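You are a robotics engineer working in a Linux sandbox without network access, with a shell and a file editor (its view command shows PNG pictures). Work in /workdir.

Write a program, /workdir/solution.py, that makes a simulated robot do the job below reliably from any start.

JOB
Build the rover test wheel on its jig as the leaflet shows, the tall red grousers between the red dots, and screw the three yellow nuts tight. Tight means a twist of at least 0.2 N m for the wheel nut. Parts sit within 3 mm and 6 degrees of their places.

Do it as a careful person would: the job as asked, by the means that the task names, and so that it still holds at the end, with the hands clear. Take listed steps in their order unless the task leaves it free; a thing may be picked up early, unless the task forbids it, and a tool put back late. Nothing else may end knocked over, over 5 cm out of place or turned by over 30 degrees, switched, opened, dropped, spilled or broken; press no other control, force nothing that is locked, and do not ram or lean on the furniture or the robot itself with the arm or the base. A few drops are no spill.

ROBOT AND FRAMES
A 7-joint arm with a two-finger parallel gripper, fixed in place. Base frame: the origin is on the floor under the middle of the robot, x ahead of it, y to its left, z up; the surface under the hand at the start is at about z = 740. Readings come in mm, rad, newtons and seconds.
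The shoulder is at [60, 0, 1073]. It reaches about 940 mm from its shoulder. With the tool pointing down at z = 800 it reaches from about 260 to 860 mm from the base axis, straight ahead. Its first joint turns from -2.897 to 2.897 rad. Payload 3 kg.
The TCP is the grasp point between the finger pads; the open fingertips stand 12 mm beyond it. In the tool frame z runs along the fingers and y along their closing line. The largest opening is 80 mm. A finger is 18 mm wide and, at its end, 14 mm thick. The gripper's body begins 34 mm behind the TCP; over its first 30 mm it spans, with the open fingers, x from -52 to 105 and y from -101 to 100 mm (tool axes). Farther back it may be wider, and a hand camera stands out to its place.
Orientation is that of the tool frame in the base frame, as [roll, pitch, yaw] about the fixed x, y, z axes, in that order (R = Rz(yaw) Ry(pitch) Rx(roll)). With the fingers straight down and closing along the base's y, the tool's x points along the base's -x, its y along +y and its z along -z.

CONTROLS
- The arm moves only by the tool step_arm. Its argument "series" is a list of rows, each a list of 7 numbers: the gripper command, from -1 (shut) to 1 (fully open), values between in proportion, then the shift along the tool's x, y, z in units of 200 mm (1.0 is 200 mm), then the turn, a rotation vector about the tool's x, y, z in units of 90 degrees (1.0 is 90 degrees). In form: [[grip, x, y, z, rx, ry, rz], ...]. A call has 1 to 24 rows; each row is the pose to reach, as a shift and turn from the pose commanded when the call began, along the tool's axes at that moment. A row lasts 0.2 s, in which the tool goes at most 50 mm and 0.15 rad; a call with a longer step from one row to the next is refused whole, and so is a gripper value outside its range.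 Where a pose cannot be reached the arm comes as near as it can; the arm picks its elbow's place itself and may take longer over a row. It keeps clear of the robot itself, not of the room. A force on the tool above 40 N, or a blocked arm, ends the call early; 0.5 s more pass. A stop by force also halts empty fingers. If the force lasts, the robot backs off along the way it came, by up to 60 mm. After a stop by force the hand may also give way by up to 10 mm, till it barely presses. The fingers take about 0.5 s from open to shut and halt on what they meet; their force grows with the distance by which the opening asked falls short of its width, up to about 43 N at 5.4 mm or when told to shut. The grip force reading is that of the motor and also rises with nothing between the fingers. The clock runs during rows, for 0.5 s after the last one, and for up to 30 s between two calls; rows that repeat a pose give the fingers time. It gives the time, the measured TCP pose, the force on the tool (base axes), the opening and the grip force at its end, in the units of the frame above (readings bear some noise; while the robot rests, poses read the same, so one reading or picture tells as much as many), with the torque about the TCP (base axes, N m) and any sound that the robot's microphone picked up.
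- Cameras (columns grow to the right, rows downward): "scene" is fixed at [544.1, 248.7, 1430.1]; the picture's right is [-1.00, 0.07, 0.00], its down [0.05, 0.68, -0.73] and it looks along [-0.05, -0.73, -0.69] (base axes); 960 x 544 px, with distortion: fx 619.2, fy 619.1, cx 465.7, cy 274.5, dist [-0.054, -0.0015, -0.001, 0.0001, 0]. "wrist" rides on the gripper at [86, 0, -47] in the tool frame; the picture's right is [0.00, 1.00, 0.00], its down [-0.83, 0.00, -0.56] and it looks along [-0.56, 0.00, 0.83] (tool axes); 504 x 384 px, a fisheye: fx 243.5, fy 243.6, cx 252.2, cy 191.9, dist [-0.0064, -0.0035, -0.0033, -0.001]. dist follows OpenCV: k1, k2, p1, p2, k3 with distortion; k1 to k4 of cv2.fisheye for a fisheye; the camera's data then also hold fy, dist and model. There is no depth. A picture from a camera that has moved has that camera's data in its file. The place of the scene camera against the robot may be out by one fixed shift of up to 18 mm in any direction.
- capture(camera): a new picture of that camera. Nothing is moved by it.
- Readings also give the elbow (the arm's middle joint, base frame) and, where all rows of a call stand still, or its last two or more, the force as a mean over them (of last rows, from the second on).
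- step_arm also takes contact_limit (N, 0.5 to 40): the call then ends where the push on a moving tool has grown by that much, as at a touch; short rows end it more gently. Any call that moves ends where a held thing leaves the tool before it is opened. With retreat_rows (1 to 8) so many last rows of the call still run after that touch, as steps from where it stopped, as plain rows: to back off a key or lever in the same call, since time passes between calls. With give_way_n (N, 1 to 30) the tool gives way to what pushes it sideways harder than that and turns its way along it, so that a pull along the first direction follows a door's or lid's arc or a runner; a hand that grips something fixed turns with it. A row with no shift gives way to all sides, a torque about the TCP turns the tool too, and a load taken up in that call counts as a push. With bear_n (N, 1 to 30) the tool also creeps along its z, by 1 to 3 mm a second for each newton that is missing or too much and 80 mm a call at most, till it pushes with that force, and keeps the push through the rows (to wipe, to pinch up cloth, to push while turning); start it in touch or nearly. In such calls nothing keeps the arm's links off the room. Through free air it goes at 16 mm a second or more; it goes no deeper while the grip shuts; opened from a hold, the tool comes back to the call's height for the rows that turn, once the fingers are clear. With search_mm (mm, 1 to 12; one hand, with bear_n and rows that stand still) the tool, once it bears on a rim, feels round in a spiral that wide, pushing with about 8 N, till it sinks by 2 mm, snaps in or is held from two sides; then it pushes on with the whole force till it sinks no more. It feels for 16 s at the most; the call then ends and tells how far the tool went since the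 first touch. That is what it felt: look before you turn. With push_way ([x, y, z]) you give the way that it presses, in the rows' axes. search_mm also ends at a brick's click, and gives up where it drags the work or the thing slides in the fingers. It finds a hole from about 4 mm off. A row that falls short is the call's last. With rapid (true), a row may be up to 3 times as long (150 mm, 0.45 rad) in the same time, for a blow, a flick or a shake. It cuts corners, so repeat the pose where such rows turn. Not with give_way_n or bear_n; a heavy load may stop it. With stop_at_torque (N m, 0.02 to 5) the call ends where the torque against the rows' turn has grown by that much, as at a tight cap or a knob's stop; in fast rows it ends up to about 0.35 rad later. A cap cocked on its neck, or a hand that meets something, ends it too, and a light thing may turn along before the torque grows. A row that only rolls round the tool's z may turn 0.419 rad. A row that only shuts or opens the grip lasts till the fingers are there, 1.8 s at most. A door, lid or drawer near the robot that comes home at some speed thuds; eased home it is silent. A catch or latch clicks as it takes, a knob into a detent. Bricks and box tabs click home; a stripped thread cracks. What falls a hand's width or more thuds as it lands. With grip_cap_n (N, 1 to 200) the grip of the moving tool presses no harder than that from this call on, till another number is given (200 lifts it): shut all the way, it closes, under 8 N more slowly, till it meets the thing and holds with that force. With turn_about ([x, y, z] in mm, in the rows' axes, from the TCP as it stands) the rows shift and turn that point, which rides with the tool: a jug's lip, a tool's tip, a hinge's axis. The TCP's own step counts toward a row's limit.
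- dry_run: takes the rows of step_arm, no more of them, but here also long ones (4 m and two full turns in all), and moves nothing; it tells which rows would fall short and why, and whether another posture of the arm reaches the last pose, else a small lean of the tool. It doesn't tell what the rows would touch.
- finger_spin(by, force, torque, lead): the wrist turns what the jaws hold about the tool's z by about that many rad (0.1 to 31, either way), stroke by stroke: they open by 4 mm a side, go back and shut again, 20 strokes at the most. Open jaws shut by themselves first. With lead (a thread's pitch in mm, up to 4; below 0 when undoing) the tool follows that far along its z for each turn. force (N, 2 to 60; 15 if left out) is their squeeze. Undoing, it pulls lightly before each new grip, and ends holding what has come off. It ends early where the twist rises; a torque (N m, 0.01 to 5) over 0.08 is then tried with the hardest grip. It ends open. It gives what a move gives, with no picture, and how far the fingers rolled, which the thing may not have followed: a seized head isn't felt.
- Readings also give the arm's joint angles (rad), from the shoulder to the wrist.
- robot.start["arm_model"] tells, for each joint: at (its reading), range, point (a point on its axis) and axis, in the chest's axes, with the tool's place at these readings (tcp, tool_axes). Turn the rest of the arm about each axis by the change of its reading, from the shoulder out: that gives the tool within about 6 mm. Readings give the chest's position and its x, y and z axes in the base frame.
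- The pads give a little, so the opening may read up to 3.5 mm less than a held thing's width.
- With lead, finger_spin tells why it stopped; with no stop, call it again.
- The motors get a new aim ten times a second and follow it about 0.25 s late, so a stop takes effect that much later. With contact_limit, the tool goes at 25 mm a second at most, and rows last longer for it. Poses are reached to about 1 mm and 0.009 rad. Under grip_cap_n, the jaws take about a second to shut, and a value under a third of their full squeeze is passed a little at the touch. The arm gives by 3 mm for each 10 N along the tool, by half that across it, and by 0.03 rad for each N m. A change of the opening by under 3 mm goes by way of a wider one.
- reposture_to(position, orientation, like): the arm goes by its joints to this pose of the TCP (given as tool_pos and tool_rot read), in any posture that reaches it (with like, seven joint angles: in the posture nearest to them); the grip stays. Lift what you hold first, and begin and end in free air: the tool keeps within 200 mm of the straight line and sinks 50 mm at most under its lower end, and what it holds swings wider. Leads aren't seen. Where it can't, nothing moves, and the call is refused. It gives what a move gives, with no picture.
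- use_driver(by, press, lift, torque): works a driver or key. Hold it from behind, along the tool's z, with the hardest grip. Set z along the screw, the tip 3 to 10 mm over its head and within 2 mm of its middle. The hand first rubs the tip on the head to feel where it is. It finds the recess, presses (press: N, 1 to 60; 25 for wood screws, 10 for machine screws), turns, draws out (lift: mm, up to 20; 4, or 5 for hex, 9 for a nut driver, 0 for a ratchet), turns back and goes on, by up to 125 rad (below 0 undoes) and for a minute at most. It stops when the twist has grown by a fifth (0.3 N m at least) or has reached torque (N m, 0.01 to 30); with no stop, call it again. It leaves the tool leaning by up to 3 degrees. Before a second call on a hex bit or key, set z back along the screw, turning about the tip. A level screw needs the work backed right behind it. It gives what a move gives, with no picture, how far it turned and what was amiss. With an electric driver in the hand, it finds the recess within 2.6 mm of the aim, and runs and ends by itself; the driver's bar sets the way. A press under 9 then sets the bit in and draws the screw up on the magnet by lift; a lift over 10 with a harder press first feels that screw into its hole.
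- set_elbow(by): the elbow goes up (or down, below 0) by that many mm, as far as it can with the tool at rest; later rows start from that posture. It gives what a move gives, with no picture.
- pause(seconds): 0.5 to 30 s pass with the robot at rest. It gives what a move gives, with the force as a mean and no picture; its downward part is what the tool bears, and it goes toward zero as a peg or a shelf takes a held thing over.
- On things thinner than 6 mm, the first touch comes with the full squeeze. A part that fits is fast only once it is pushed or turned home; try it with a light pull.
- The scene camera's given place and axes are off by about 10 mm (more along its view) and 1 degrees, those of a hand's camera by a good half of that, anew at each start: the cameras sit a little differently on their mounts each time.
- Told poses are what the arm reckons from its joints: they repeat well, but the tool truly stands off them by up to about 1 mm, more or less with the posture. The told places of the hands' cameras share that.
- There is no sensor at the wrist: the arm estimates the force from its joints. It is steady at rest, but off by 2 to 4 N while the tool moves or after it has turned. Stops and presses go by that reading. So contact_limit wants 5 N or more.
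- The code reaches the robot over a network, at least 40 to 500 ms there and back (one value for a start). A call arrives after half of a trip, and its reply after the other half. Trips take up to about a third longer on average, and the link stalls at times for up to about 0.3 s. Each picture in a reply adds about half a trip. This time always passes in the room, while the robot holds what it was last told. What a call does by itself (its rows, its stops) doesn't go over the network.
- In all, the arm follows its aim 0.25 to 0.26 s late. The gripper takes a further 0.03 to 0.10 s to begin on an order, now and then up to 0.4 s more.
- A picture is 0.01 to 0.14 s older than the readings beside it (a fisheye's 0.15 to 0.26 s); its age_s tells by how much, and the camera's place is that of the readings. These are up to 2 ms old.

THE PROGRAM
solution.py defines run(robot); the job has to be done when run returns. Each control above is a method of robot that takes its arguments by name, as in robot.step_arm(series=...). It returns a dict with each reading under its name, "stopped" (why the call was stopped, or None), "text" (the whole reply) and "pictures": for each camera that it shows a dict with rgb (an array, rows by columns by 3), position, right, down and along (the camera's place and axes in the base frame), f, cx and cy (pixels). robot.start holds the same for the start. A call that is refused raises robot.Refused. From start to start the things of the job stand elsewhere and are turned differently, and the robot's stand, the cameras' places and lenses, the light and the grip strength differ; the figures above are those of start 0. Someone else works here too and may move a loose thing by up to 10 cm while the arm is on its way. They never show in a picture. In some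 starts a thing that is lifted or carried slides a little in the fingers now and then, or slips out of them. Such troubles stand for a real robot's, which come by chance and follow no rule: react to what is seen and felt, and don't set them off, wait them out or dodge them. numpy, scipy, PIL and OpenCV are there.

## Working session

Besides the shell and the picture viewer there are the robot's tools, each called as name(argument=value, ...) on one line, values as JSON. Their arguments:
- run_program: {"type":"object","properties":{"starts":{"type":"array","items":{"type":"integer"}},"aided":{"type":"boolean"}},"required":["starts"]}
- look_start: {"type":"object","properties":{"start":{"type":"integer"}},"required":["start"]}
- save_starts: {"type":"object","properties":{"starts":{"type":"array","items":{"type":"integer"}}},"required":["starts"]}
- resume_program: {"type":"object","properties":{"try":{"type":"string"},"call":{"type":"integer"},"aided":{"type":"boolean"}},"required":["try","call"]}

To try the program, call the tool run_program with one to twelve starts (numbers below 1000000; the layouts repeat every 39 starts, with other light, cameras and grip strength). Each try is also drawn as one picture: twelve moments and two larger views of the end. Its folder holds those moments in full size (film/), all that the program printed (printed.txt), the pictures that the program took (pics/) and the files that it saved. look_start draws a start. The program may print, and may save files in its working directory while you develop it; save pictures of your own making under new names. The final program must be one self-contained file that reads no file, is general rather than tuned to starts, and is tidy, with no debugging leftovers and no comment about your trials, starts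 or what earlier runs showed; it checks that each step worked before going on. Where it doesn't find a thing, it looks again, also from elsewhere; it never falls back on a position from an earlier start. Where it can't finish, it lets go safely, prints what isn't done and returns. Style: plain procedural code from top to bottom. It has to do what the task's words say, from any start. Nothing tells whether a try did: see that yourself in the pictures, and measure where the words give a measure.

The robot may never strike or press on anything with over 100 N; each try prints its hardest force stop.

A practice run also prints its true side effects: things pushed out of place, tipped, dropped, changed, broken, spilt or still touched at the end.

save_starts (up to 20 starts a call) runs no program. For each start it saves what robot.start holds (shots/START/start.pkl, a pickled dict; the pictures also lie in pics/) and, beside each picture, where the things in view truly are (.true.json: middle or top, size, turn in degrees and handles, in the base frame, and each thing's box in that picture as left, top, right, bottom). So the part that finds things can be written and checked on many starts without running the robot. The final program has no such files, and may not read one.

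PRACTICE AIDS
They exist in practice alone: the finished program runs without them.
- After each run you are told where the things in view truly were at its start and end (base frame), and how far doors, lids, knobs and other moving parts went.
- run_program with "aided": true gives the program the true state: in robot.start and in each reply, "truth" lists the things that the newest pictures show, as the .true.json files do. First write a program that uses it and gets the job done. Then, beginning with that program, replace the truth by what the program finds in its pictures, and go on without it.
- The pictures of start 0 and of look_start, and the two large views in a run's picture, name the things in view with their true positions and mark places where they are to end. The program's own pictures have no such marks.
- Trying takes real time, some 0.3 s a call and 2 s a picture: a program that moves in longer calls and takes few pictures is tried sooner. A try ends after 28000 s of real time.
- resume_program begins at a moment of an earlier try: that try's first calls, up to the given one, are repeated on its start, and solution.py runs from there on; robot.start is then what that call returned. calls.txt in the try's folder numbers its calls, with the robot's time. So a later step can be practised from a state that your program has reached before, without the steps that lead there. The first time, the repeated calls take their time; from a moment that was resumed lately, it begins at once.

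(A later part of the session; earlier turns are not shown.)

View /workdir/v/a.png

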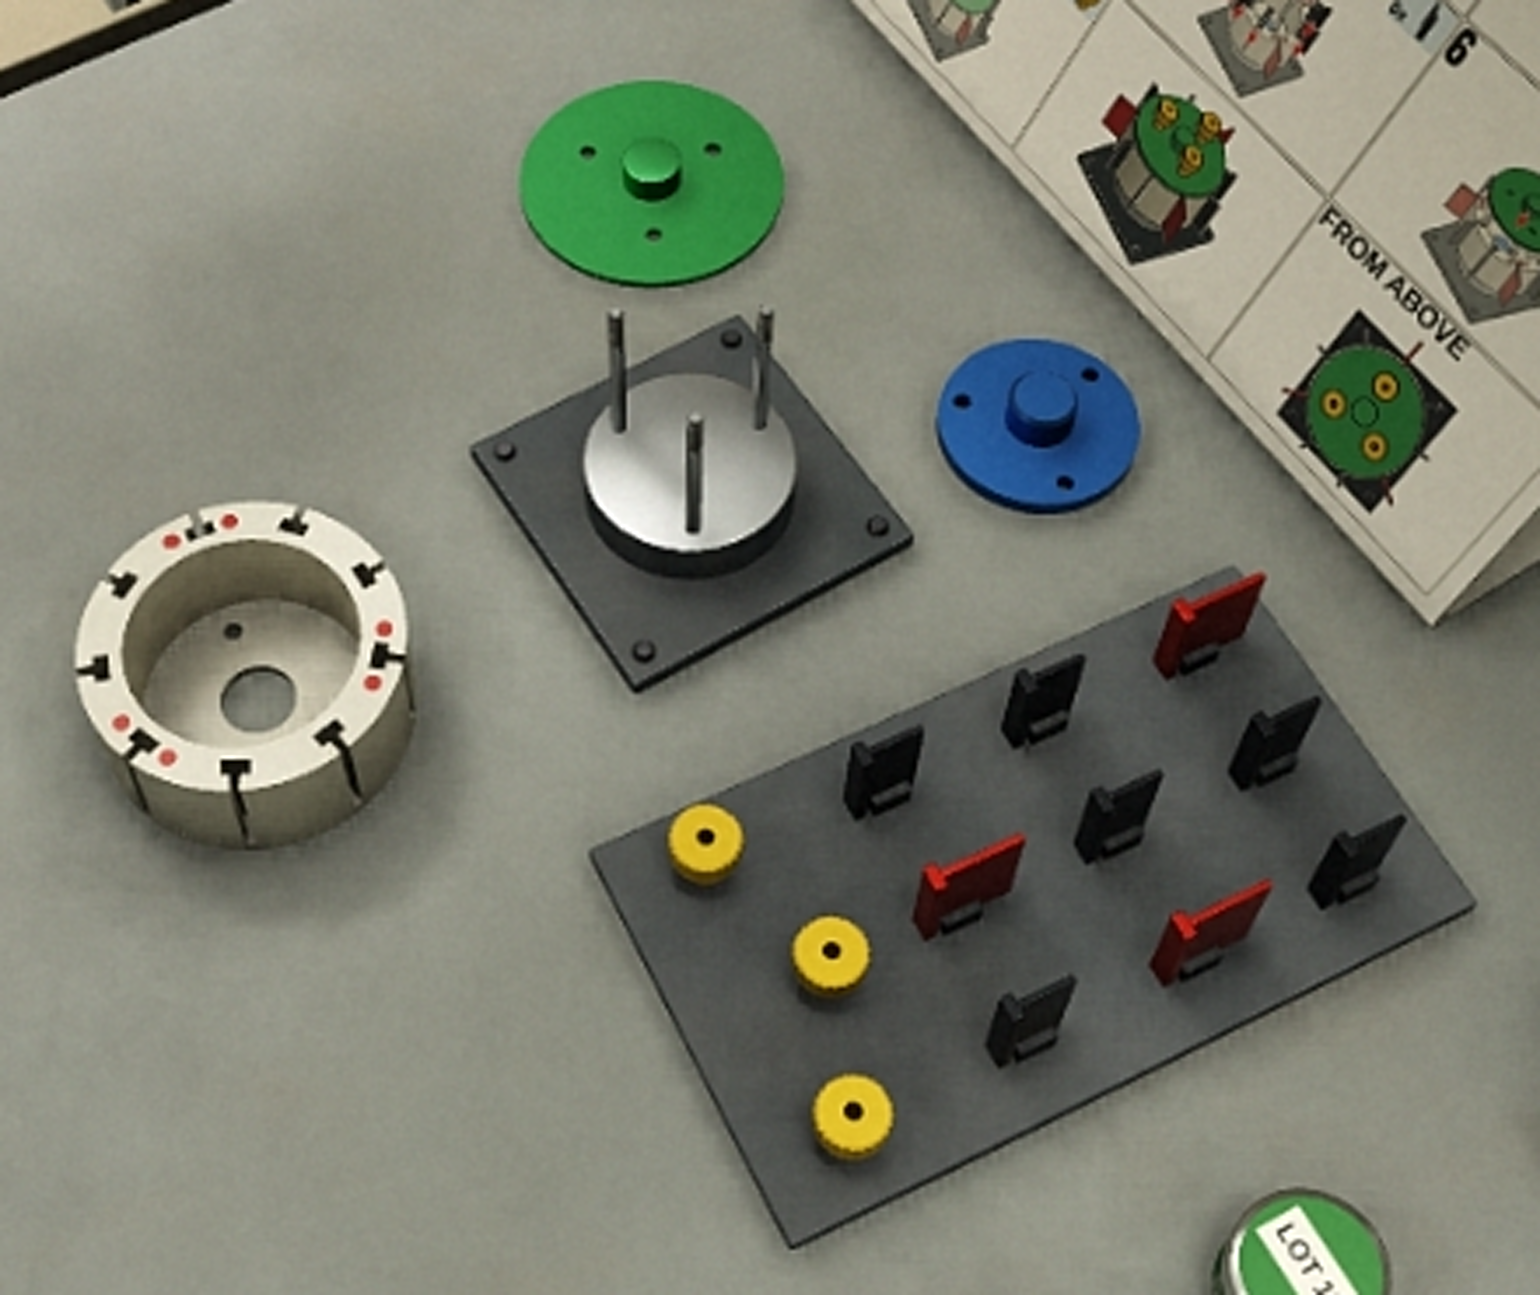

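View /workdir/v/b.png

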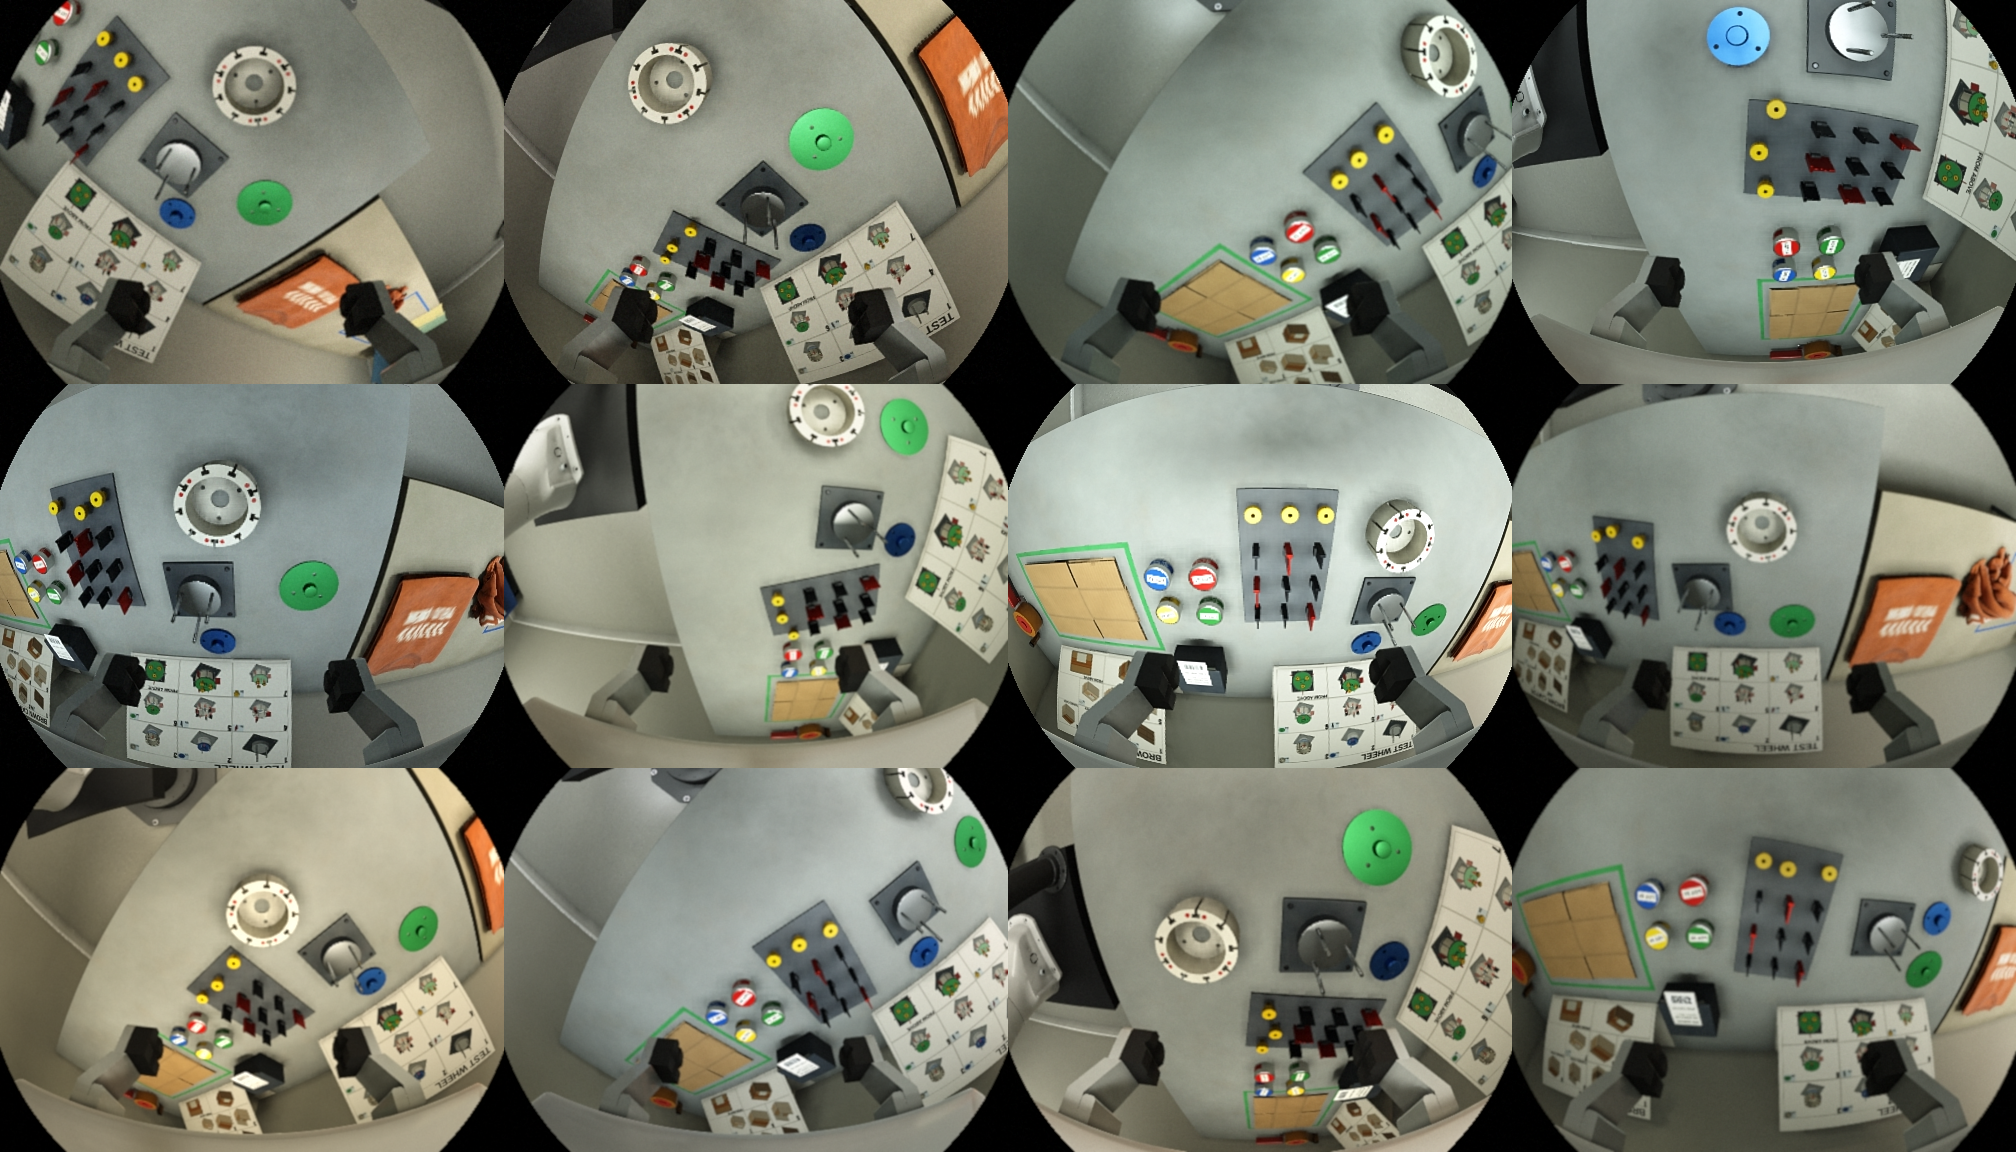

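```bash
cd /workdir; cat > lay2.py <<'E'
import pickle, json, numpy as np
from scipy.spatial.transform import Rotation as Ro
np.set_printoptions(precision=3,suppress=True,linewidth=200)
for i in range(0,40):
    s=pickle.load(open(f'shots/{i}/start.pkl','rb'))
    R=Ro.from_euler('xyz',s['tool_rot']).as_matrix(); w=s['pictures']['wrist']
    T=json.load(open(f'shots/{i}/pics/000_scene.true.json'))['things']
    if i<14: print(i,(R.T@(w['position']-s['tool_pos'])).round(1),R.T@w['along'],R.T@w['right'],w['cx'],w['cy'],w['dist'],s['pictures']['scene']['f'])
    if i in(2,3): print([t for t in T if t['name'] not in('hub flange','slotted rim','tall grouser','low grouser','keeper disc','wheel nut')])
    g=[t for t in T if 'grouser' in t['name'] or 'nut' in t['name']]
    a=np.radians(g[0]['yaw']); M=np.array([[np.cos(a),np.sin(a)],[-np.sin(a),np.cos(a)]])
    if i<8: print('   ',[ (t['name'][0],*(M@(np.array(t['centre'][:2])-g[5]['centre'][:2])).round().astype(int).tolist()) for t in g])
E
python3 lay2.py
```

```text
0 [ 86.9   0.5 -48. ] [-0.563 -0.001  0.826] [-0.     1.     0.001] 252.2 191.9 [-0.006 -0.004 -0.003 -0.001] 619.2
    [('t', -62, -1), ('l', -67, 51), ('l', -67, -53), ('t', 6, -53), ('l', 0, 52), ('l', 0, 0), ('t', 72, 52), ('l', 67, 0), ('l', 67, -52), ('w', -129, 48), ('w', -138, -1), ('w', -137, -57)]
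1 [ 84.7   1.1 -48. ] [-0.562 -0.     0.827] [0. 1. 0.] 252.2 191.9 [-0.006 -0.004 -0.003 -0.001] 697.6
    [('t', -61, 0), ('l', -66, 52), ('l', -67, -52), ('t', 5, -52), ('l', 1, 52), ('l', 0, 0), ('t', 73, 51), ('l', 67, -1), ('l', 67, -53), ('w', -121, 73), ('w', -137, 0), ('w', -137, -55)]
2 [ 84.5   0.8 -48.1] [-0.562 -0.001  0.827] [-0.001  1.     0.001] 252.2 191.9 [-0.006 -0.004 -0.003 -0.001] 667.2
[{'name': 'sample tin', 'centre': [677.0, 175.0, 757.0], 'size': [53.0, 53.0, 34.0], 'yaw': -38.0, 'tilt': 0, 'foot_top_z': [740.0, 774.0], 'box': [575, 221, 608, 254]}]
    [('t', -61, 0), ('l', -67, 52), ('l', -67, -52), ('t', 5, -53), ('l', 0, 51), ('l', 0, 0), ('t', 73, 52), ('l', 67, -1), ('l', 66, -53), ('w', -138, 55), ('w', -138, 0), ('w', -132, -44)]
3 [ 84.5  -0.8 -48. ] [-0.562 -0.002  0.827] [0.    1.    0.002] 252.2 191.9 [-0.006 -0.004 -0.003 -0.001] 706.6
[{'name': 'parts board', 'centre': [183.0, 623.0, 748.0], 'size': [160.0, 280.0, 16.0], 'yaw': -6.0, 'tilt': 0, 'foot_top_z': [740.0, 756.0], 'box': [476, 198, 661, 343]}]
    [('t', -61, 0), ('l', -68, 52), ('l', -67, -52), ('t', 5, -52), ('l', 0, 52), ('l', 0, 0), ('t', 72, 53), ('l', 67, 1), ('l', 68, -51), ('w', -136, 74), ('w', -153, 9), ('w', -137, -56)]
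4 [ 84.5  -0.1 -48.3] [-0.562  0.003  0.827] [ 0.002  1.    -0.002] 252.2 191.9 [-0.006 -0.004 -0.003 -0.001] 629.3
    [('t', -62, 0), ('l', -67, 52), ('l', -67, -52), ('t', 6, -52), ('l', 0, 52), ('l', 0, 0), ('t', 72, 53), ('l', 67, 1), ('l', 67, -51), ('w', -138, 54), ('w', -119, 10), ('w', -137, -56)]
5 [ 86.3   1.1 -48.2] [-0.563  0.     0.826] [ 0.  1. -0.] 252.2 191.9 [-0.006 -0.004 -0.003 -0.001] 618.7
    [('t', -62, 1), ('l', -66, 53), ('l', -67, -51), ('t', 6, -52), ('l', 1, 52), ('l', 0, 0), ('t', 73, 52), ('l', 67, 0), ('l', 66, -52), ('w', -137, 57), ('w', -138, 1), ('w', -120, -64)]
6 [ 86.7  -0.6 -47.9] [-0.563 -0.001  0.826] [0.    1.    0.002] 252.2 191.9 [-0.006 -0.004 -0.003 -0.001] 680.9
    [('t', -62, 0), ('l', -67, 52), ('l', -68, -52), ('t', 5, -52), ('l', 0, 52), ('l', 0, 0), ('t', 73, 52), ('l', 67, 0), ('l', 66, -52), ('w', -138, 55), ('w', -138, 0), ('w', -138, -55)]
7 [ 84.5   1.2 -48.2] [-0.563 -0.     0.826] [-0.  1.  0.] 252.2 191.9 [-0.006 -0.004 -0.003 -0.001] 710.2
    [('t', -61, -1), ('l', -66, 51), ('l', -66, -53), ('t', 6, -52), ('l', 0, 52), ('l', 0, 0), ('t', 73, 52), ('l', 67, 0), ('l', 67, -52), ('w', -137, 55), ('w', -153, -10), ('w', -137, -55)]
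8 [ 86.8  -0.4 -47.9] [-0.561 -0.001  0.828] [0.001 1.    0.002] 252.2 191.9 [-0.006 -0.004 -0.003 -0.001] 658.3
9 [ 85.3  -0.6 -44.9] [-0.562 -0.     0.827] [-0.002  1.    -0.001] 252.2 191.9 [-0.006 -0.004 -0.003 -0.001] 580.8
10 [ 84.9  -0.1 -47.7] [-0.562 -0.     0.827] [-0.001  1.    -0.   ] 252.2 191.9 [-0.006 -0.004 -0.003 -0.001] 685.6
11 [ 85.4  -1.  -48.1] [-0.563 -0.001  0.827] [0.001 1.    0.002] 252.2 191.9 [-0.006 -0.004 -0.003 -0.001] 710.2
12 [ 84.8   0.5 -47.9] [-0.563 -0.001  0.826] [-0.001  1.     0.001] 252.2 191.9 [-0.006 -0.004 -0.003 -0.001] 618.6
13 [ 85.2  -1.4 -47.9] [-0.562  0.001  0.827] [ 0.001  1.    -0.   ] 252.2 191.9 [-0.006 -0.004 -0.003 -0.001] 615.5
```

look_start(start=10)

```text
t: 0.0
tool_pos: [-114.3, 537.1, 1029.4]
tool_rot: [3.14, -0.003, -3.14]
contact_force: [0.0, 0.0, 0.0]
torque: [0.0, 0.0, 0.0]
opening: 79.9
grasp_force: 0.1
joint angles: [2.079, 0.093, -0.199, 2.066, 0.024, 0.983, 1.866]
elbow: [20.9, 104.1, 1379.9]
chest position: [0.0, 0.1, 1073.0]
chest axes: [[1.0, 0.0, 0.0], [0.0, 1.0, 0.0], [0.0, 0.0, 1.0]]
pictures: runs/003_start10/pics/000_scene.png, runs/003_start10/pics/000_wrist.png
```

View /workdir/runs/003_start10/pics/000_scene.png

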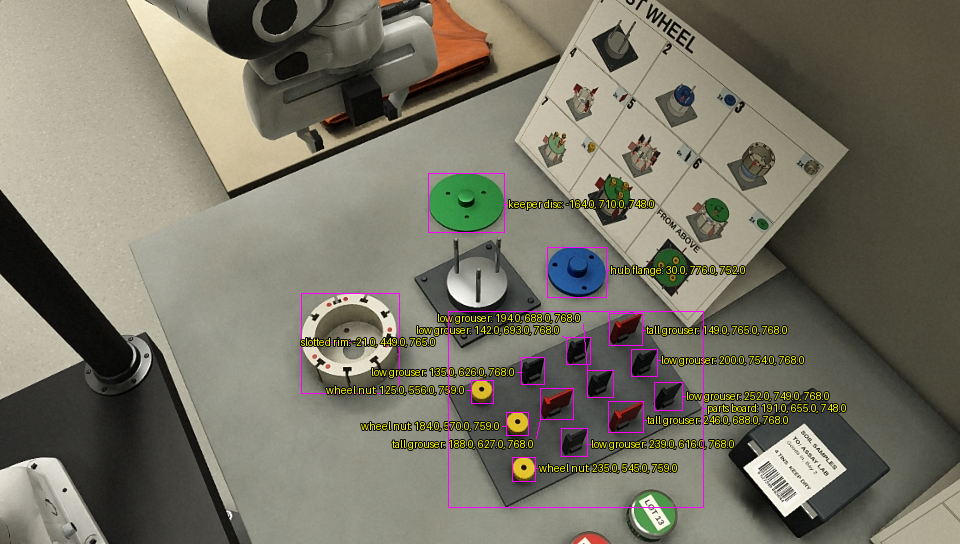

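```bash
cd /workdir; cat shots/*/pics/*.true.json | python3 -c "
import sys,re,collections
print(collections.Counter(re.findall(r'\"name\": \"([^\"]*)\"',sys.stdin.read())))"; python3 - <<'E'
import json
for i in range(40):
    T=json.load(open(f'/workdir/shots/{i}/pics/000_scene.true.json'))['things']
    for t in T:
        if t['name'] not in('hub flange','slotted rim','tall grouser','low grouser','keeper disc','wheel nut'): print(i,t)
E
```

```text
Counter({'low grouser': 480, 'tall grouser': 240, 'wheel nut': 240, 'hub flange': 80, 'slotted rim': 80, 'keeper disc': 80, 'parts board': 24, 'sample tin': 18})
2 {'name': 'sample tin', 'centre': [677.0, 175.0, 757.0], 'size': [53.0, 53.0, 34.0], 'yaw': -38.0, 'tilt': 0, 'foot_top_z': [740.0, 774.0], 'box': [575, 221, 608, 254]}
3 {'name': 'parts board', 'centre': [183.0, 623.0, 748.0], 'size': [160.0, 280.0, 16.0], 'yaw': -6.0, 'tilt': 0, 'foot_top_z': [740.0, 756.0], 'box': [476, 198, 661, 343]}
4 {'name': 'parts board', 'centre': [540.0, -93.0, 748.0], 'size': [160.0, 280.0, 16.0], 'yaw': -90.0, 'tilt': 0, 'foot_top_z': [740.0, 756.0], 'box': [420, 306, 622, 513]}
6 {'name': 'parts board', 'centre': [544.0, -160.0, 748.0], 'size': [160.0, 280.0, 16.0], 'yaw': -89.0, 'tilt': 0, 'foot_top_z': [740.0, 756.0], 'box': [408, 219, 607, 319]}
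9 {'name': 'sample tin', 'centre': [641.0, 210.0, 757.0], 'size': [53.0, 53.0, 34.0], 'yaw': -38.0, 'tilt': 0, 'foot_top_z': [740.0, 774.0], 'box': [556, 175, 584, 204]}
10 {'name': 'parts board', 'centre': [191.0, 655.0, 748.0], 'size': [160.0, 280.0, 16.0], 'yaw': -6.0, 'tilt': 0, 'foot_top_z': [740.0, 756.0], 'box': [448, 311, 703, 507]}
11 {'name': 'sample tin', 'centre': [552.0, -305.0, 757.0], 'size': [53.0, 53.0, 34.0], 'yaw': -83.0, 'tilt': 0, 'foot_top_z': [740.0, 774.0], 'box': [557, 201, 582, 228]}
12 {'name': 'sample tin', 'centre': [783.0, 69.0, 757.0], 'size': [53.0, 53.0, 34.0], 'yaw': -38.0, 'tilt': 0, 'foot_top_z': [740.0, 774.0], 'box': [524, 167, 553, 198]}
13 {'name': 'sample tin', 'centre': [774.0, 148.0, 757.0], 'size': [53.0, 53.0, 34.0], 'yaw': -57.0, 'tilt': 0, 'foot_top_z': [740.0, 774.0], 'box': [501, 124, 527, 153]}
16 {'name': 'parts board', 'centre': [526.0, 469.0, 748.0], 'size': [160.0, 280.0, 16.0], 'yaw': -48.0, 'tilt': 0, 'foot_top_z': [740.0, 756.0], 'box': [425, 212, 588, 318]}
19 {'name': 'parts board', 'centre': [661.0, -125.0, 748.0], 'size': [160.0, 280.0, 16.0], 'yaw': -96.0, 'tilt': 0, 'foot_top_z': [740.0, 756.0], 'box': [398, 186, 594, 325]}
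20 {'name': 'sample tin', 'centre': [552.0, -143.0, 757.0], 'size': [53.0, 53.0, 34.0], 'yaw': -102.0, 'tilt': 0, 'foot_top_z': [740.0, 774.0], 'box': [587, 147, 621, 181]}
22 {'name': 'parts board', 'centre': [580.0, 320.0, 748.0], 'size': [160.0, 280.0, 16.0], 'yaw': -54.0, 'tilt': 0, 'foot_top_z': [740.0, 756.0], 'box': [422, 190, 618, 307]}
23 {'name': 'parts board', 'centre': [365.0, 583.0, 748.0], 'size': [160.0, 280.0, 16.0], 'yaw': 7.0, 'tilt': 0, 'foot_top_z': [740.0, 756.0], 'box': [417, 250, 572, 316]}
26 {'name': 'sample tin', 'centre': [405.0, 552.0, 757.0], 'size': [53.0, 53.0, 34.0], 'yaw': 7.0, 'tilt': 0, 'foot_top_z': [740.0, 774.0], 'box': [540, 227, 566, 254]}
27 {'name': 'parts board', 'centre': [583.0, 394.0, 748.0], 'size': [160.0, 280.0, 16.0], 'yaw': -46.0, 'tilt': 0, 'foot_top_z': [740.0, 756.0], 'box': [493, 302, 726, 514]}
28 {'name': 'sample tin', 'centre': [355.0, 552.0, 757.0], 'size': [53.0, 53.0, 34.0], 'yaw': 7.0, 'tilt': 0, 'foot_top_z': [740.0, 774.0], 'box': [627, 224, 662, 259]}
30 {'name': 'parts board', 'centre': [577.0, -154.0, 748.0], 'size': [160.0, 280.0, 16.0], 'yaw': -79.0, 'tilt': 0, 'foot_top_z': [740.0, 756.0], 'box': [409, 174, 579, 264]}
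35 {'name': 'parts board', 'centre': [599.0, -165.0, 748.0], 'size': [160.0, 280.0, 16.0], 'yaw': -89.0, 'tilt': 0, 'foot_top_z': [740.0, 756.0], 'box': [397, 339, 643, 518]}
37 {'name': 'parts board', 'centre': [420.0, 602.0, 748.0], 'size': [160.0, 280.0, 16.0], 'yaw': 6.0, 'tilt': 0, 'foot_top_z': [740.0, 756.0], 'box': [370, 317, 552, 462]}
38 {'name': 'sample tin', 'centre': [355.0, 552.0, 757.0], 'size': [53.0, 53.0, 34.0], 'yaw': 7.0, 'tilt': 0, 'foot_top_z': [740.0, 774.0], 'box': [576, 226, 606, 258]}
```

```bash
cd /workdir; mkdir -p dev; cat > dev/base0.py <<'E'
import numpy as np, pickle, time, os, sys
from scipy.spatial.transform import Rotation as Ro
np.set_printoptions(precision=2,suppress=True,linewidth=200)
S={}
LOG=[]
def pose(r): return np.array(r['tool_pos'],float),Ro.from_euler('xyz',r['tool_rot']).as_matrix()
def down(yaw,lean=0.0):
    # yaw: direction in which the camera looks (tool -x)
    return (Ro.from_euler('z',yaw)*Ro.from_euler('y',-lean)).as_matrix()@np.diag([-1.,1,-1])
def goto(robot,p,R,grip=1,step=45,turn=0.14,hold=0,**kw):
    p=np.array(p,float)
    while True:
        p0,R0=S['p'],S['R']
        d=R0.T@(p-p0); w=Ro.from_matrix(R0.T@R).as_rotvec()
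        n=max(1,int(np.ceil(max(np.linalg.norm(d)/step,np.linalg.norm(w)/turn))))
        m=min(n,24-hold)
        rows=[[grip,*(d*k/n/200),*(w*k/n/(np.pi/2))] for k in range(1,m+1)]
        rows+=[rows[-1]]*hold
        t=time.time()
        r=robot.step_arm(series=[[float(x) for x in q] for q in rows],**kw)
        S['p']=p0+R0@d*m/n; S['R']=R0@Ro.from_rotvec(w*m/n).as_matrix(); S['r']=r
        pm,Rm=pose(r)
        print('mv t',r['t'],'wall %.1f'%(time.time()-t),'p',pm,'err',pm-S['p'],Ro.from_matrix(Rm@S['R'].T).as_rotvec()*1000,'F',r['contact_force'],'T',r['torque'],'op',r['opening'],r['grasp_force'],r['stopped'],list(r['pictures']),'q',r['joint angles'])
        if r['stopped']:
            S['p'],S['R']=pm,Rm
            return r
        if m==n: return r
def snap(robot,tag,cam='wrist'):
    r=robot.capture(camera=cam)
    w=r['pictures'][cam]
    p,R=pose(r if 'tool_pos' in r else S['r'])
    if cam=='wrist': print('snap',len(LOG),tag,p,R.T@(w['position']-p),R.T@w['along']*1000,R.T@w['right']*1000)
    LOG.append(dict(tag=tag,pic=w,p=p,R=R,truth=r.get('truth')))
    return r
E
cat dev/base0.py > solution.py; cat >> solution.py <<'E'
def run(robot):
    print(os.getcwd(),sys.version)
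    S['p'],S['R']=pose(robot.start)
    T={}
    for t in robot.start['truth']: T.setdefault(t['name'],[]).append(np.array(t['centre']))
    rim=T['slotted rim'][0]
    def view(tag,c,yaw,h,back=0,lean=0):
        R=down(np.radians(yaw),np.radians(lean)); a=np.radians(yaw)
        cam=np.array([c[0]-back*np.cos(a),c[1]-back*np.sin(a),740+h])
        goto(robot,cam-R@[86,0,-47],R,hold=2)
        return snap(robot,tag)
    r=view('rim',rim,90,250,100); print(r['text']); print(list(r)); print(S['r']['text'])
    view('rim',rim,90,170,30)
    view('rim',rim,10,170,40)
    view('rim',rim,170,170,40)
    view('rim',rim,90,170,120)
    view('rim',rim,90,200,0,-25)
    view('rim',rim,90,140,10)
    jig=np.array([-25,635.])
    view('jig',jig,90,250,100)
    view('jig',jig,90,200,20)
    view('jig',jig,90,190,90)
    view('jig',jig,30,190,90)
    view('jig',jig,150,190,90)
    k=T['keeper disc'][0]
    view('keeper',k,90,190,60)
    view('keeper',k,90,100,20)
    view('keeper',k,90,100,90)
    view('keeper',k,90,200,90)
    k=T['hub flange'][0]
    view('flange',k,90,200,90)
    view('flange',k,90,200,40)
    g=T['tall grouser'][0]
    view('rack',g,84,200,40)
    view('rack',g,84,130,20)
    view('rack',g,84,130,90)
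    view('rack',g,20,130,80)
    view('rack',g,84,200,140)
    g=T['wheel nut'][1]
    view('nut',g,84,130,20)
    view('nut',g,84,80,160)
    view('nut',g,84,200,160)
    view('leaf',jig,90,260,-100,20)
    pickle.dump(LOG,open('log.pkl','wb'))
E
```

```text
(no output)
```

run_program(starts=[10], aided=true)

```text
start 10: the program ran to its end; ended at 66 s after 54 calls; force stops 0; side effects: none; picture: runs/004_start10/film.png
truly, at the start (base frame, mm): hub flange middle [30.0, 776.0, 752.0], turned 12.0 degrees; slotted rim middle [-21.0, 449.0, 765.0], turned -38.0 degrees; tall grouser middle [188.0, 627.0, 768.0], turned 84.0 degrees; low grouser middle [135.0, 626.0, 768.0], turned 84.0 degrees; low grouser middle [239.0, 616.0, 768.0], turned 84.0 degrees; tall grouser middle [246.0, 688.0, 768.0], turned 84.0 degrees; low grouser middle [142.0, 693.0, 768.0], turned 84.0 degrees; low grouser middle [194.0, 688.0, 768.0], turned 84.0 degrees; tall grouser middle [149.0, 765.0, 768.0], turned 84.0 degrees; low grouser middle [200.0, 754.0, 768.0], turned 84.0 degrees; low grouser middle [252.0, 749.0, 768.0], turned 84.0 degrees; keeper disc middle [-164.0, 710.0, 748.0], turned 0.0 degrees; wheel nut middle [125.0, 556.0, 759.0], turned 174.0 degrees; wheel nut middle [184.0, 570.0, 759.0], turned 31.0 degrees; wheel nut middle [235.0, 545.0, 759.0], turned 174.0 degrees; parts board middle [191.0, 655.0, 748.0], turned -6.0 degrees
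truly, at the end (base frame, mm): hub flange middle [30.0, 776.0, 752.0], turned 12.0 degrees; slotted rim middle [-21.0, 449.0, 765.0], turned -38.0 degrees; tall grouser middle [188.0, 627.0, 768.0], turned 84.0 degrees; low grouser middle [135.0, 626.0, 768.0], turned 84.0 degrees; low grouser middle [239.0, 616.0, 768.0], turned 84.0 degrees; tall grouser middle [246.0, 688.0, 768.0], turned 84.0 degrees; low grouser middle [142.0, 693.0, 768.0], turned 84.0 degrees; low grouser middle [194.0, 688.0, 768.0], turned 84.0 degrees; tall grouser middle [149.0, 765.0, 768.0], turned 84.0 degrees; low grouser middle [200.0, 754.0, 768.0], turned 84.0 degrees; low grouser middle [252.0, 749.0, 768.0], turned 84.0 degrees; keeper disc middle [-164.0, 710.0, 748.0], turned 0.0 degrees; wheel nut middle [125.0, 556.0, 759.0], turned 174.0 degrees; wheel nut middle [184.0, 570.0, 759.0], turned 31.0 degrees; wheel nut middle [235.0, 545.0, 759.0], turned 174.0 degrees; wheel leaflet middle [-24.0, 944.0, 873.0], turned 1.0 degrees
  0.19  826.83] [ -0.39 999.97  -0.49]
mv t 50.1 wall 1.1 p [195.3 675.9 827.6] err [  0.4  -16.74   4.6 ] [ 1.61 -3.78 -0.49] F [1.5, 0.5, 1.3] T [-0.31, 0.33, 0.32] op 79.9 0.0 None [] q [1.553, 0.75, -0.208, 1.627, 0.197, 0.784, -0.208]
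snap 19 rack [195.3 675.9 827.6] [ 85.35  -1.35 -48.27] [-562.49    0.8   826.83] [   0.12 1000.02   -0.79]
mv t 51.7 wall 0.9 p [187.6 606.4 827.7] err [  0.02 -16.62   4.7 ] [ 1.61 -3.78 -0.49] F [0.4, -0.7, 1.4] T [-0.15, 0.28, 0.4] op 79.9 0.0 None [] q [1.566, 0.574, -0.206, 1.946, 0.183, 0.637, -0.222]
snap 20 rack [187.6 606.4 827.7] [ 85.37  -1.15 -48.47] [-562.88    0.94  826.53] [  0.61 999.97  -0.79]
mv t 54.5 wall 2.0 p [194.2 612.9 828. ] err [  0.56 -16.15   5.  ] [1.5  0.55 0.53] F [-0.7, -0.6, 0.1] T [0.05, 0.02, -0.03] op 79.9 0.1 None [] q [1.745, 0.628, -0.407, 1.904, 0.379, 0.682, 0.764]
snap 21 rack [194.2 612.9 828. ] [ 85.04  -0.21 -48.  ] [-562.9    0.6  826.5] [ -1.27 999.95  -1.61]
mv t 57.3 wall 1.8 p [182.2 556.7 897.8] err [ -0.16 -16.6    4.8 ] [-1.82  1.79  0.51] F [0.7, -0.3, 2.5] T [-0.05, 0.23, 0.13] op 79.9 0.2 None [] q [1.625, 0.321, -0.272, 2.142, 0.136, 0.696, -0.206]
snap 22 rack [182.2 556.7 897.8] [ 85.22  -1.28 -47.93] [-562.99   -0.22  826.48] [ -2.2  999.96  -1.21]
mv t 59.1 wall 1.2 p [190.8 619.1 827.6] err [ -0.1  -16.54   4.6 ] [-0.06 -0.59  0.52] F [1.2, -0.4, 1.3] T [-0.12, 0.19, 0.32] op 79.9 0.1 None [] q [1.59, 0.611, -0.237, 1.887, 0.22, 0.668, -0.244]
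snap 23 nut [190.8 619.1 827.6] [ 85.44  -1.22 -48.  ] [-563.73   -0.18  825.9 ] [  -1.69 1000.     -0.79]
mv t 61.1 wall 1.3 p [176.5 479.7 778.3] err [  0.24 -16.71   5.3 ] [ 1.93 -0.8   0.52] F [2.1, 0.9, 0.8] T [-0.19, 0.31, 0.36] op 79.9 0.1 None [] q [1.581, 0.449, -0.206, 2.384, 0.278, 0.328, -0.335]
snap 24 nut [176.5 479.7 778.3] [ 84.97  -0.98 -47.97] [-562.37   -0.15  826.93] [  -1.49 1000.08   -0.79]
mv t 63.0 wall 1.2 p [177.1 479.9 897.4] err [  0.84 -16.51   4.4 ] [ 1.93 -0.8  -1.48] F [0.9, 0.8, 0.4] T [-0.33, 0.36, 0.24] op 79.9 0.0 None [] q [1.648, 0.134, -0.309, 2.419, 0.072, 0.595, -0.185]
snap 25 nut [177.1 479.9 897.4] [ 85.5   -0.81 -48.07] [-562.12    0.55  827.03] [   0.21 1000.01   -0.49]
mv t 66.0 wall 2.1 p [-24.4 814.9 990. ] err [  0.6  -16.99   4.75] [-0.07 -1.5  -0.75] F [0.5, -0.3, 1.5] T [-0.15, 0.07, 0.28] op 79.9 0.1 None [] q [1.81, 0.796, -0.192, 1.208, 0.127, 0.803, 0.056]
snap 26 leaf [-24.4 814.9 990. ] [ 85.75  -1.3  -48.02] [-563.99   -0.82  825.85] [  -1.15 1000.      0.21]
```

```bash
cd /workdir/runs/004_start10; ls . film pics | head -30; cut -c1-230 printed.txt | head -75; head -5 calls.txt | cut -c1-300
```

```text
.:
calls.txt
film
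film.png
log.pkl
pics
printed.txt
solution.py

film:
00_0s.png
01_5s.png
02_14s.png
03_19s.png
04_25s.png
05_33s.png
06_40s.png
07_45s.png
08_52s.png
09_57s.png
10_63s.png
11_66s.png

pics:
000_scene.json
000_scene.png
000_wrist.json
000_wrist.png
002_wrist.json
002_wrist.png
/workdir/runs/004_start10 3.13.15 (main, Aug  5 2026, 12:25:43) [GCC 15.3.0]
mv t 3.4 wall 2.2 p [-21.  434.3 943.1] err [ 0.  -0.7  0.1] [-4.    1.59  1.79] F [1.6, 0.4, 2.1] T [-0.38, 0.4, 0.31] op 79.9 0.1 None [] q [1.953, -0.11, -0.201, 2.566, -0.033, 0.686, 0.206]
snap 0 rim [-21.  434.3 943.1] [ 85.59  -0.97 -47.86] [-564.41   -0.82  825.45] [  -1.39 1000.     -0.01]
taken
['stopped', 'text', 'taken', 'truth', 'pictures']
t: 3.4
tool_pos: [-21.0, 434.3, 943.1]
tool_rot: [3.14, -0.004, -1.569]
contact_force: [1.6, 0.4, 2.1]
mean force: [1.69, 0.39, 1.95]
torque: [-0.38, 0.4, 0.31]
opening: 79.9
grasp_force: 0.1
joint angles: [1.953, -0.11, -0.201, 2.566, -0.033, 0.686, 0.206]
elbow: [58.0, 47.9, 1396.1]
joints allow a turn about the tool's z of: [1.745, -3.84]
chest position: [0.0, 0.1, 1073.0]
chest axes: [[1.0, 0.0, 0.0], [0.0, 1.0, 0.0], [0.0, 0.0, 1.0]]
mv t 5.2 wall 1.3 p [-21.6 504.8 862.5] err [-0.6 -0.2 -0.5] [-4.    1.59 -0.21] F [1.2, 0.7, 2.0] T [-0.3, 0.2, 0.34] op 79.9 0.1 None [] q [2.0, 0.258, -0.258, 2.358, 0.131, 0.539, 0.066]
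snap 1 rim [-21.6 504.8 862.5] [ 85.79  -1.24 -48.16] [-563.61    0.1   825.95] [   0.51 1000.      0.29]
mv t 8.4 wall 2.1 p [ 24.1 456.8 862.9] err [-0.2  -0.19 -0.1 ] [ 2.26 -3.66  0.06] F [0.4, 0.6, 0.5] T [-0.18, 0.2, -0.07] op 79.9 0.0 None [] q [2.175, 0.15, -0.501, 2.541, 0.152, 0.471, 1.367]
snap 2 rim [ 24.1 456.8 862.9] [ 84.91   0.06 -48.14] [-561.63    0.68  827.46] [ -0.21 999.97  -0.91]
mv t 13.7 wall 3.2 p [-66.4 456.5 863.2] err [-0.1  -0.49  0.2 ] [ 1.57 -0.28 -0.47] F [1.3, -0.5, 1.8] T [-0.13, 0.44, 0.43] op 79.9 0.0 None [] q [1.908, 0.166, -0.065, 2.491, 0.021, 0.483, -1.14]
snap 3 rim [-66.4 456.5 863.2] [ 86.48  -0.34 -47.9 ] [-562.71   -1.66  826.7 ] [ -1.21 999.99   1.21]
mv t 16.9 wall 2.2 p [-21.  415.1 863.1] err [0.  0.1 0.1] [ 0.   -1.59  1.8 ] F [0.1, 1.2, 1.0] T [-0.3, 0.22, 0.15] op 79.9 0.0 None [] q [1.92, 0.052, -0.152, 2.656, 0.016, 0.433, 0.18]
snap 4 rim [-21.  415.1 863.1] [ 86.1   -1.02 -48.2 ] [-563.4    0.5  826.2] [   0.   1000.     -0.49]
mv t 18.9 wall 1.2 p [-21.5 506.6 861. ] err [-0.5  -0.48 -0.06] [-1.67  1.44  1.12] F [0.6, -0.3, 1.4] T [-0.21, 0.21, 0.34] op 79.9 0.0 None [] q [1.824, 0.44, -0.12, 1.998, 0.119, 1.145, 0.058]
snap 5 rim [-21.5 506.6 861. ] [ 85.73  -1.32 -48.19] [-563.97    1.    825.76] [   0.3  1000.     -0.92]
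mv t 20.9 wall 1.3 p [-20.7 524.6 833. ] err [ 0.3 -0.4  0. ] [-3.  -0.4 -2.2] F [-0.2, 1.0, 2.0] T [-0.3, 0.15, 0.34] op 79.9 0.0 None [] q [1.888, 0.367, -0.155, 2.285, 0.119, 0.501, 0.072]
snap 6 rim [-20.7 524.6 833. ] [ 85.44  -1.11 -48.14] [-562.28    0.47  826.92] [  -0.69 1000.     -0.91]
mv t 22.9 wall 1.2 p [-25.3 620.6 942.8] err [-0.3 -0.4 -0.2] [-3.  -0.4 -2.2] F [0.0, -0.3, 0.7] T [-0.02, 0.17, 0.32] op 79.9 0.0 None [] q [1.847, 0.382, -0.15, 1.899, 0.073, 0.869, 0.091]
snap 7 jig [-25.3 620.6 942.8] [ 85.64  -1.11 -48.04] [-563.28    0.77  826.31] [   0.2  1000.     -0.71]
mv t 24.7 wall 1.1 p [-24.9 700.8 892.6] err [ 0.1 -0.2 -0.4] [-3.  -0.4 -2.2] F [-0.2, -0.4, 1.6] T [-0.12, 0.1, 0.42] op 79.9 0.2 None [] q [1.815, 0.686, -0.152, 1.539, 0.12, 0.927, 0.054]
snap 8 jig [-24.9 700.8 892.6] [ 85.74  -1.11 -47.64] [-563.18    0.27  826.31] [   0.1  1000.     -0.21]
mv t 26.3 wall 1.0 p [-24.9 630.3 882.9] err [ 0.1 -0.7 -0.1] [-2.   -0.41 -2.2 ] F [1.1, -0.1, 1.7] T [-0.14, 0.32, 0.35] op 79.9 0.1 None [] q [1.84, 0.504, -0.145, 1.88, 0.099, 0.768, 0.07]
snap 9 jig [-24.9 630.3 882.9] [ 85.49  -1.21 -48.13] [-562.66    0.47  826.68] [   0.3  1000.     -0.31]
mv t 29.1 wall 1.7 p [-28.3 632.8 883.2] err [ 0.16 -0.2   0.2 ] [-2.38  0.94 -2.  ] F [0.0, -0.2, -0.3] T [-0.03, 0.16, 0.06] op 79.9 0.0 None [] q [2.014, 0.532, -0.33, 1.862, 0.236, 0.787, 1.037]
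snap 10 jig [-28.3 632.8 883.2] [ 84.57  -0.55 -48.03] [-562.19    0.52  827.08] [  0.63 999.99  -0.19]
mv t 33.4 wall 2.5 p [-21.6 632.6 882.8] err [-0.06 -0.4  -0.2 ] [5.11 1.67 1.59] F [0.5, 0.3, 2.0] T [-0.28, 0.31, 0.43] op 79.9 0.0 None [] q [1.658, 0.503, 0.044, 1.878, -0.03, 0.757, -0.901]
snap 11 jig [-21.6 632.6 882.8] [ 86.56  -0.58 -47.94] [-562.3    -0.59  826.96] [ -1.6  999.98  -0.39]
mv t 36.2 wall 1.3 p [-164.4  735.7  882.8] err [-0.4 -0.3 -0.2] [-3.  -3.6  1.8] F [0.7, -1.4, 2.0] T [-0.02, 0.28, 0.24] op 79.9 0.0 None [] q [1.937, 0.937, -0.112, 1.117, 0.098, 1.096, 0.253]
snap 12 keeper [-164.4  735.7  882.8] [ 85.64  -1.02 -47.64] [-562.88    0.16  826.52] [  -0.71 1000.     -0.59]
mv t 37.6 wall 0.9 p [-164.1  772.5  799.7] err [-0.1 -3.5  6.7] [ 2.   -1.59  1.79] F [-0.6, 0.2, 1.0] T [-0.25, 0.03, 0.34] op 79.9 0.1 None [] q [1.876, 1.407, -0.079, 0.471, 0.079, 1.264, 0.265]
snap 13 keeper [-164.1  772.5  799.7] [ 86.11  -1.22 -45.37] [-560.04   -0.59  828.42] [  -0.39 1000.      0.41]
mv t 39.7 wall 1.3 p [-164.3  701.9  798.1] err [-0.3 -4.1  5.1] [ 0.   -1.59  1.8 ] F [0.3, 0.7, 1.4] T [-0.24, 0.29, 0.42] op 79.9 0.2 None [] q [2.012, 0.951, -0.176, 1.337, 0.185, 0.871, 0.215]
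snap 14 keeper [-164.3  701.9  798.1] [ 85.4   -1.12 -48.  ] [-563.1   -0.4  826.5] [  -0.2  1000.      0.31]
mv t 41.5 wall 0.9 p [-163.4  702.   898.2] err [ 0.6 -4.   5.2] [ 0.   -1.59  1.8 ] F [-0.3, 0.5, 0.4] T [-0.22, 0.13, 0.35] op 79.9 0.1 None [] q [2.033, 0.787, -0.209, 1.356, 0.173, 1.018, 0.22]
snap 15 keeper [-163.4  702.   898.2] [ 85.5   -1.02 -47.9 ] [-562.7    -0.59  826.7 ] [  -0.7  1000.      0.21]
mv t 43.7 wall 1.3 p [ 30.2 767.8 897.9] err [ 0.2 -4.2  4.9] [ 0.   -1.59  1.8 ] F [0.2, -1.0, 2.2] T [-0.14, 0.24, 0.28] op 79.9 0.1 None [] q [1.754, 0.923, -0.234, 1.121, 0.204, 1.121, -0.051]
snap 16 flange [ 30.2 767.8 897.9] [ 85.5   -1.12 -48.  ] [-562.7    -0.59  826.6 ] [  -0.7  1000.      0.31]
mv t 45.2 wall 1.1 p [ 30.9 805.6 897.7] err [  0.9 -16.4   4.7] [ 0.   -3.59  1.8 ] F [-0.2, 0.6, 1.5] T [-0.27, 0.14, 0.26] op 79.9 0.0 None [] q [1.655, 1.316, -0.201, 0.393, 0.192, 1.44, 0.005]
snap 17 flange [ 30.9 805.6 897.7] [ 85.5   -1.12 -48.2 ] [-563.3     0.46  826.3 ] [  -0.9  1000.     -1.19]
mv t 48.5 wall 2.2 p [193.3 656.1 897.6] err [  0.49 -16.65   4.6 ] [ 1.61 -3.78 -0.49] F [0.6, -0.8, 2.1] T [-0.13, 0.27, 0.2] op 79.9 0.0 None [] q [1.555, 0.572, -0.209, 1.728, 0.145, 0.853, -0.183]
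snap 18 rack [193.3 656.1 897.6] [ 85.45  -1.36 -48.17] [-562.46    0.19  826.83] [ -0.39 999.97  -0.49]
mv t 50.1 wall 1.1 p [195.3 675.9 827.6] err [  0.4  -16.74   4.6 ] [ 1.61 -3.78 -0.49] F [1.5, 0.5, 1.3] T [-0.31, 0.33, 0.32] op 79.9 0.0 None [] q [1.553, 0.75, -0.208, 1.627, 0.197, 0.784, -0.208]
snap 19 rack [195.3 675.9 827.6] [ 85.35  -1.35 -48.27] [-562.49    0.8   826.83] [   0.12 1000.02   -0.79]
mv t 51.7 wall 0.9 p [187.6 606.4 827.7] err [  0.02 -16.62   4.7 ] [ 1.61 -3.78 -0.49] F [0.4, -0.7, 1.4] T [-0.15, 0.28, 0.4] op 79.9 0.0 None [] q [1.566, 0.574, -0.206, 1.946, 0.183, 0.637, -0.222]
snap 20 rack [187.6 606.4 827.7] [ 85.37  -1.15 -48.47] [-562.88    0.94  826.53] [  0.61 999.97  -0.79]
mv t 54.5 wall 2.0 p [194.2 612.9 828. ] err [  0.56 -16.15   5.  ] [1.5  0.55 0.53] F [-0.7, -0.6, 0.1] T [0.05, 0.02, -0.03] op 79.9 0.1 None [] q [1.745, 0.628, -0.407, 1.904, 0.379, 0.682, 0.764]
snap 21 rack [194.2 612.9 828. ] [ 85.04  -0.21 -48.  ] [-562.9    0.6  826.5] [ -1.27 999.95  -1.61]
mv t 57.3 wall 1.8 p [182.2 556.7 897.8] err [ -0.16 -16.6    4.8 ] [-1.82  1.79  0.51] F [0.7, -0.3, 2.5] T [-0.05, 0.23, 0.13] op 79.9 0.2 None [] q [1.625, 0.321, -0.272, 2.142, 0.136, 0.696, -0.206]
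snap 22 rack [182.2 556.7 897.8] [ 85.22  -1.28 -47.93] [-562.99   -0.22  826.48] [ -2.2  999.96  -1.21]
mv t 59.1 wall 1.2 p [190.8 619.1 827.6] err [ -0.1  -16.54   4.6 ] [-0.06 -0.59  0.52] F [1.2, -0.4, 1.3] T [-0.12, 0.19, 0.32] op 79.9 0.1 None [] q [1.59, 0.611, -0.237, 1.887, 0.22, 0.668, -0.244]
snap 23 nut [190.8 619.1 827.6] [ 85.44  -1.22 -48.  ] [-563.73   -0.18  825.9 ] [  -1.69 1000.     -0.79]
mv t 61.1 wall 1.3 p [176.5 479.7 778.3] err [  0.24 -16.71   5.3 ] [ 1.93 -0.8   0.52] F [2.1, 0.9, 0.8] T [-0.19, 0.31, 0.36] op 79.9 0.1 None [] q [1.581, 0.449, -0.206, 2.384, 0.278, 0.328, -0.335]
snap 24 nut [176.5 479.7 778.3] [ 84.97  -0.98 -47.97] [-562.37   -0.15  826.93] [  -1.49 1000.08   -0.79]
mv t 63.0 wall 1.2 p [177.1 479.9 897.4] err [  0.84 -16.51   4.4 ] [ 1.93 -0.8  -1.48] F [0.9, 0.8, 0.4] T [-0.33, 0.36, 0.24] op 79.9 0.0 None [] q [1.648, 0.134, -0.309, 2.419, 0.072, 0.595, -0.185]
snap 25 nut [177.1 479.9 897.4] [ 85.5   -0.81 -48.07] [-562.12    0.55  827.03] [   0.21 1000.01   -0.49]
mv t 66.0 wall 2.1 p [-24.4 814.9 990. ] err [  0.6  -16.99   4.75] [-0.07 -1.5  -0.75] F [0.5, -0.3, 1.5] T [-0.15, 0.07, 0.28] op 79.9 0.1 None [] q [1.81, 0.796, -0.192, 1.208, 0.127, 0.803, 0.056]
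snap 26 leaf [-24.4 814.9 990. ] [ 85.75  -1.3  -48.02] [-563.99   -0.82  825.85] [  -1.15 1000.      0.21]
1 3.4 s step_arm
2 3.5 s capture
3 5.2 s step_arm
4 5.3 s capture
5 8.4 s step_arm
```

```bash
cd /workdir; cat > dev/mont.py <<'E'
import cv2,numpy as np,sys,glob
def mont(ims,cols,out,scale=1):
    ims=[cv2.resize(i,None,fx=scale,fy=scale,interpolation=cv2.INTER_CUBIC if scale>1 else cv2.INTER_AREA) for i in ims]
    h=max(i.shape[0] for i in ims); w=max(i.shape[1] for i in ims)
    ims=[cv2.copyMakeBorder(i,0,h-i.shape[0],0,w-i.shape[1],cv2.BORDER_CONSTANT) for i in ims]
    while len(ims)%cols: ims.append(ims[0]*0)
    cv2.imwrite(out,np.vstack([np.hstack(ims[i:i+cols]) for i in range(0,len(ims),cols)]))
if __name__=='__main__':
    d=sys.argv[1]; fs=sorted(glob.glob(d+'/pics/*.png')); idx=eval(sys.argv[2])
    ims=[]
    for i in idx:
        im=cv2.imread(fs[i]); cv2.putText(im,str(i),(3,15),0,0.5,(0,255,255)); ims.append(im)
    mont(ims,int(sys.argv[3]),'/workdir/v/a.png',float(sys.argv[4]) if len(sys.argv)>4 else 1)
E
python3 dev/mont.py runs/004_start10 "[1,4,6,8,9,10,13,14,17,19,20,21,23,24,26]" 4
```

```text
(no output)
```

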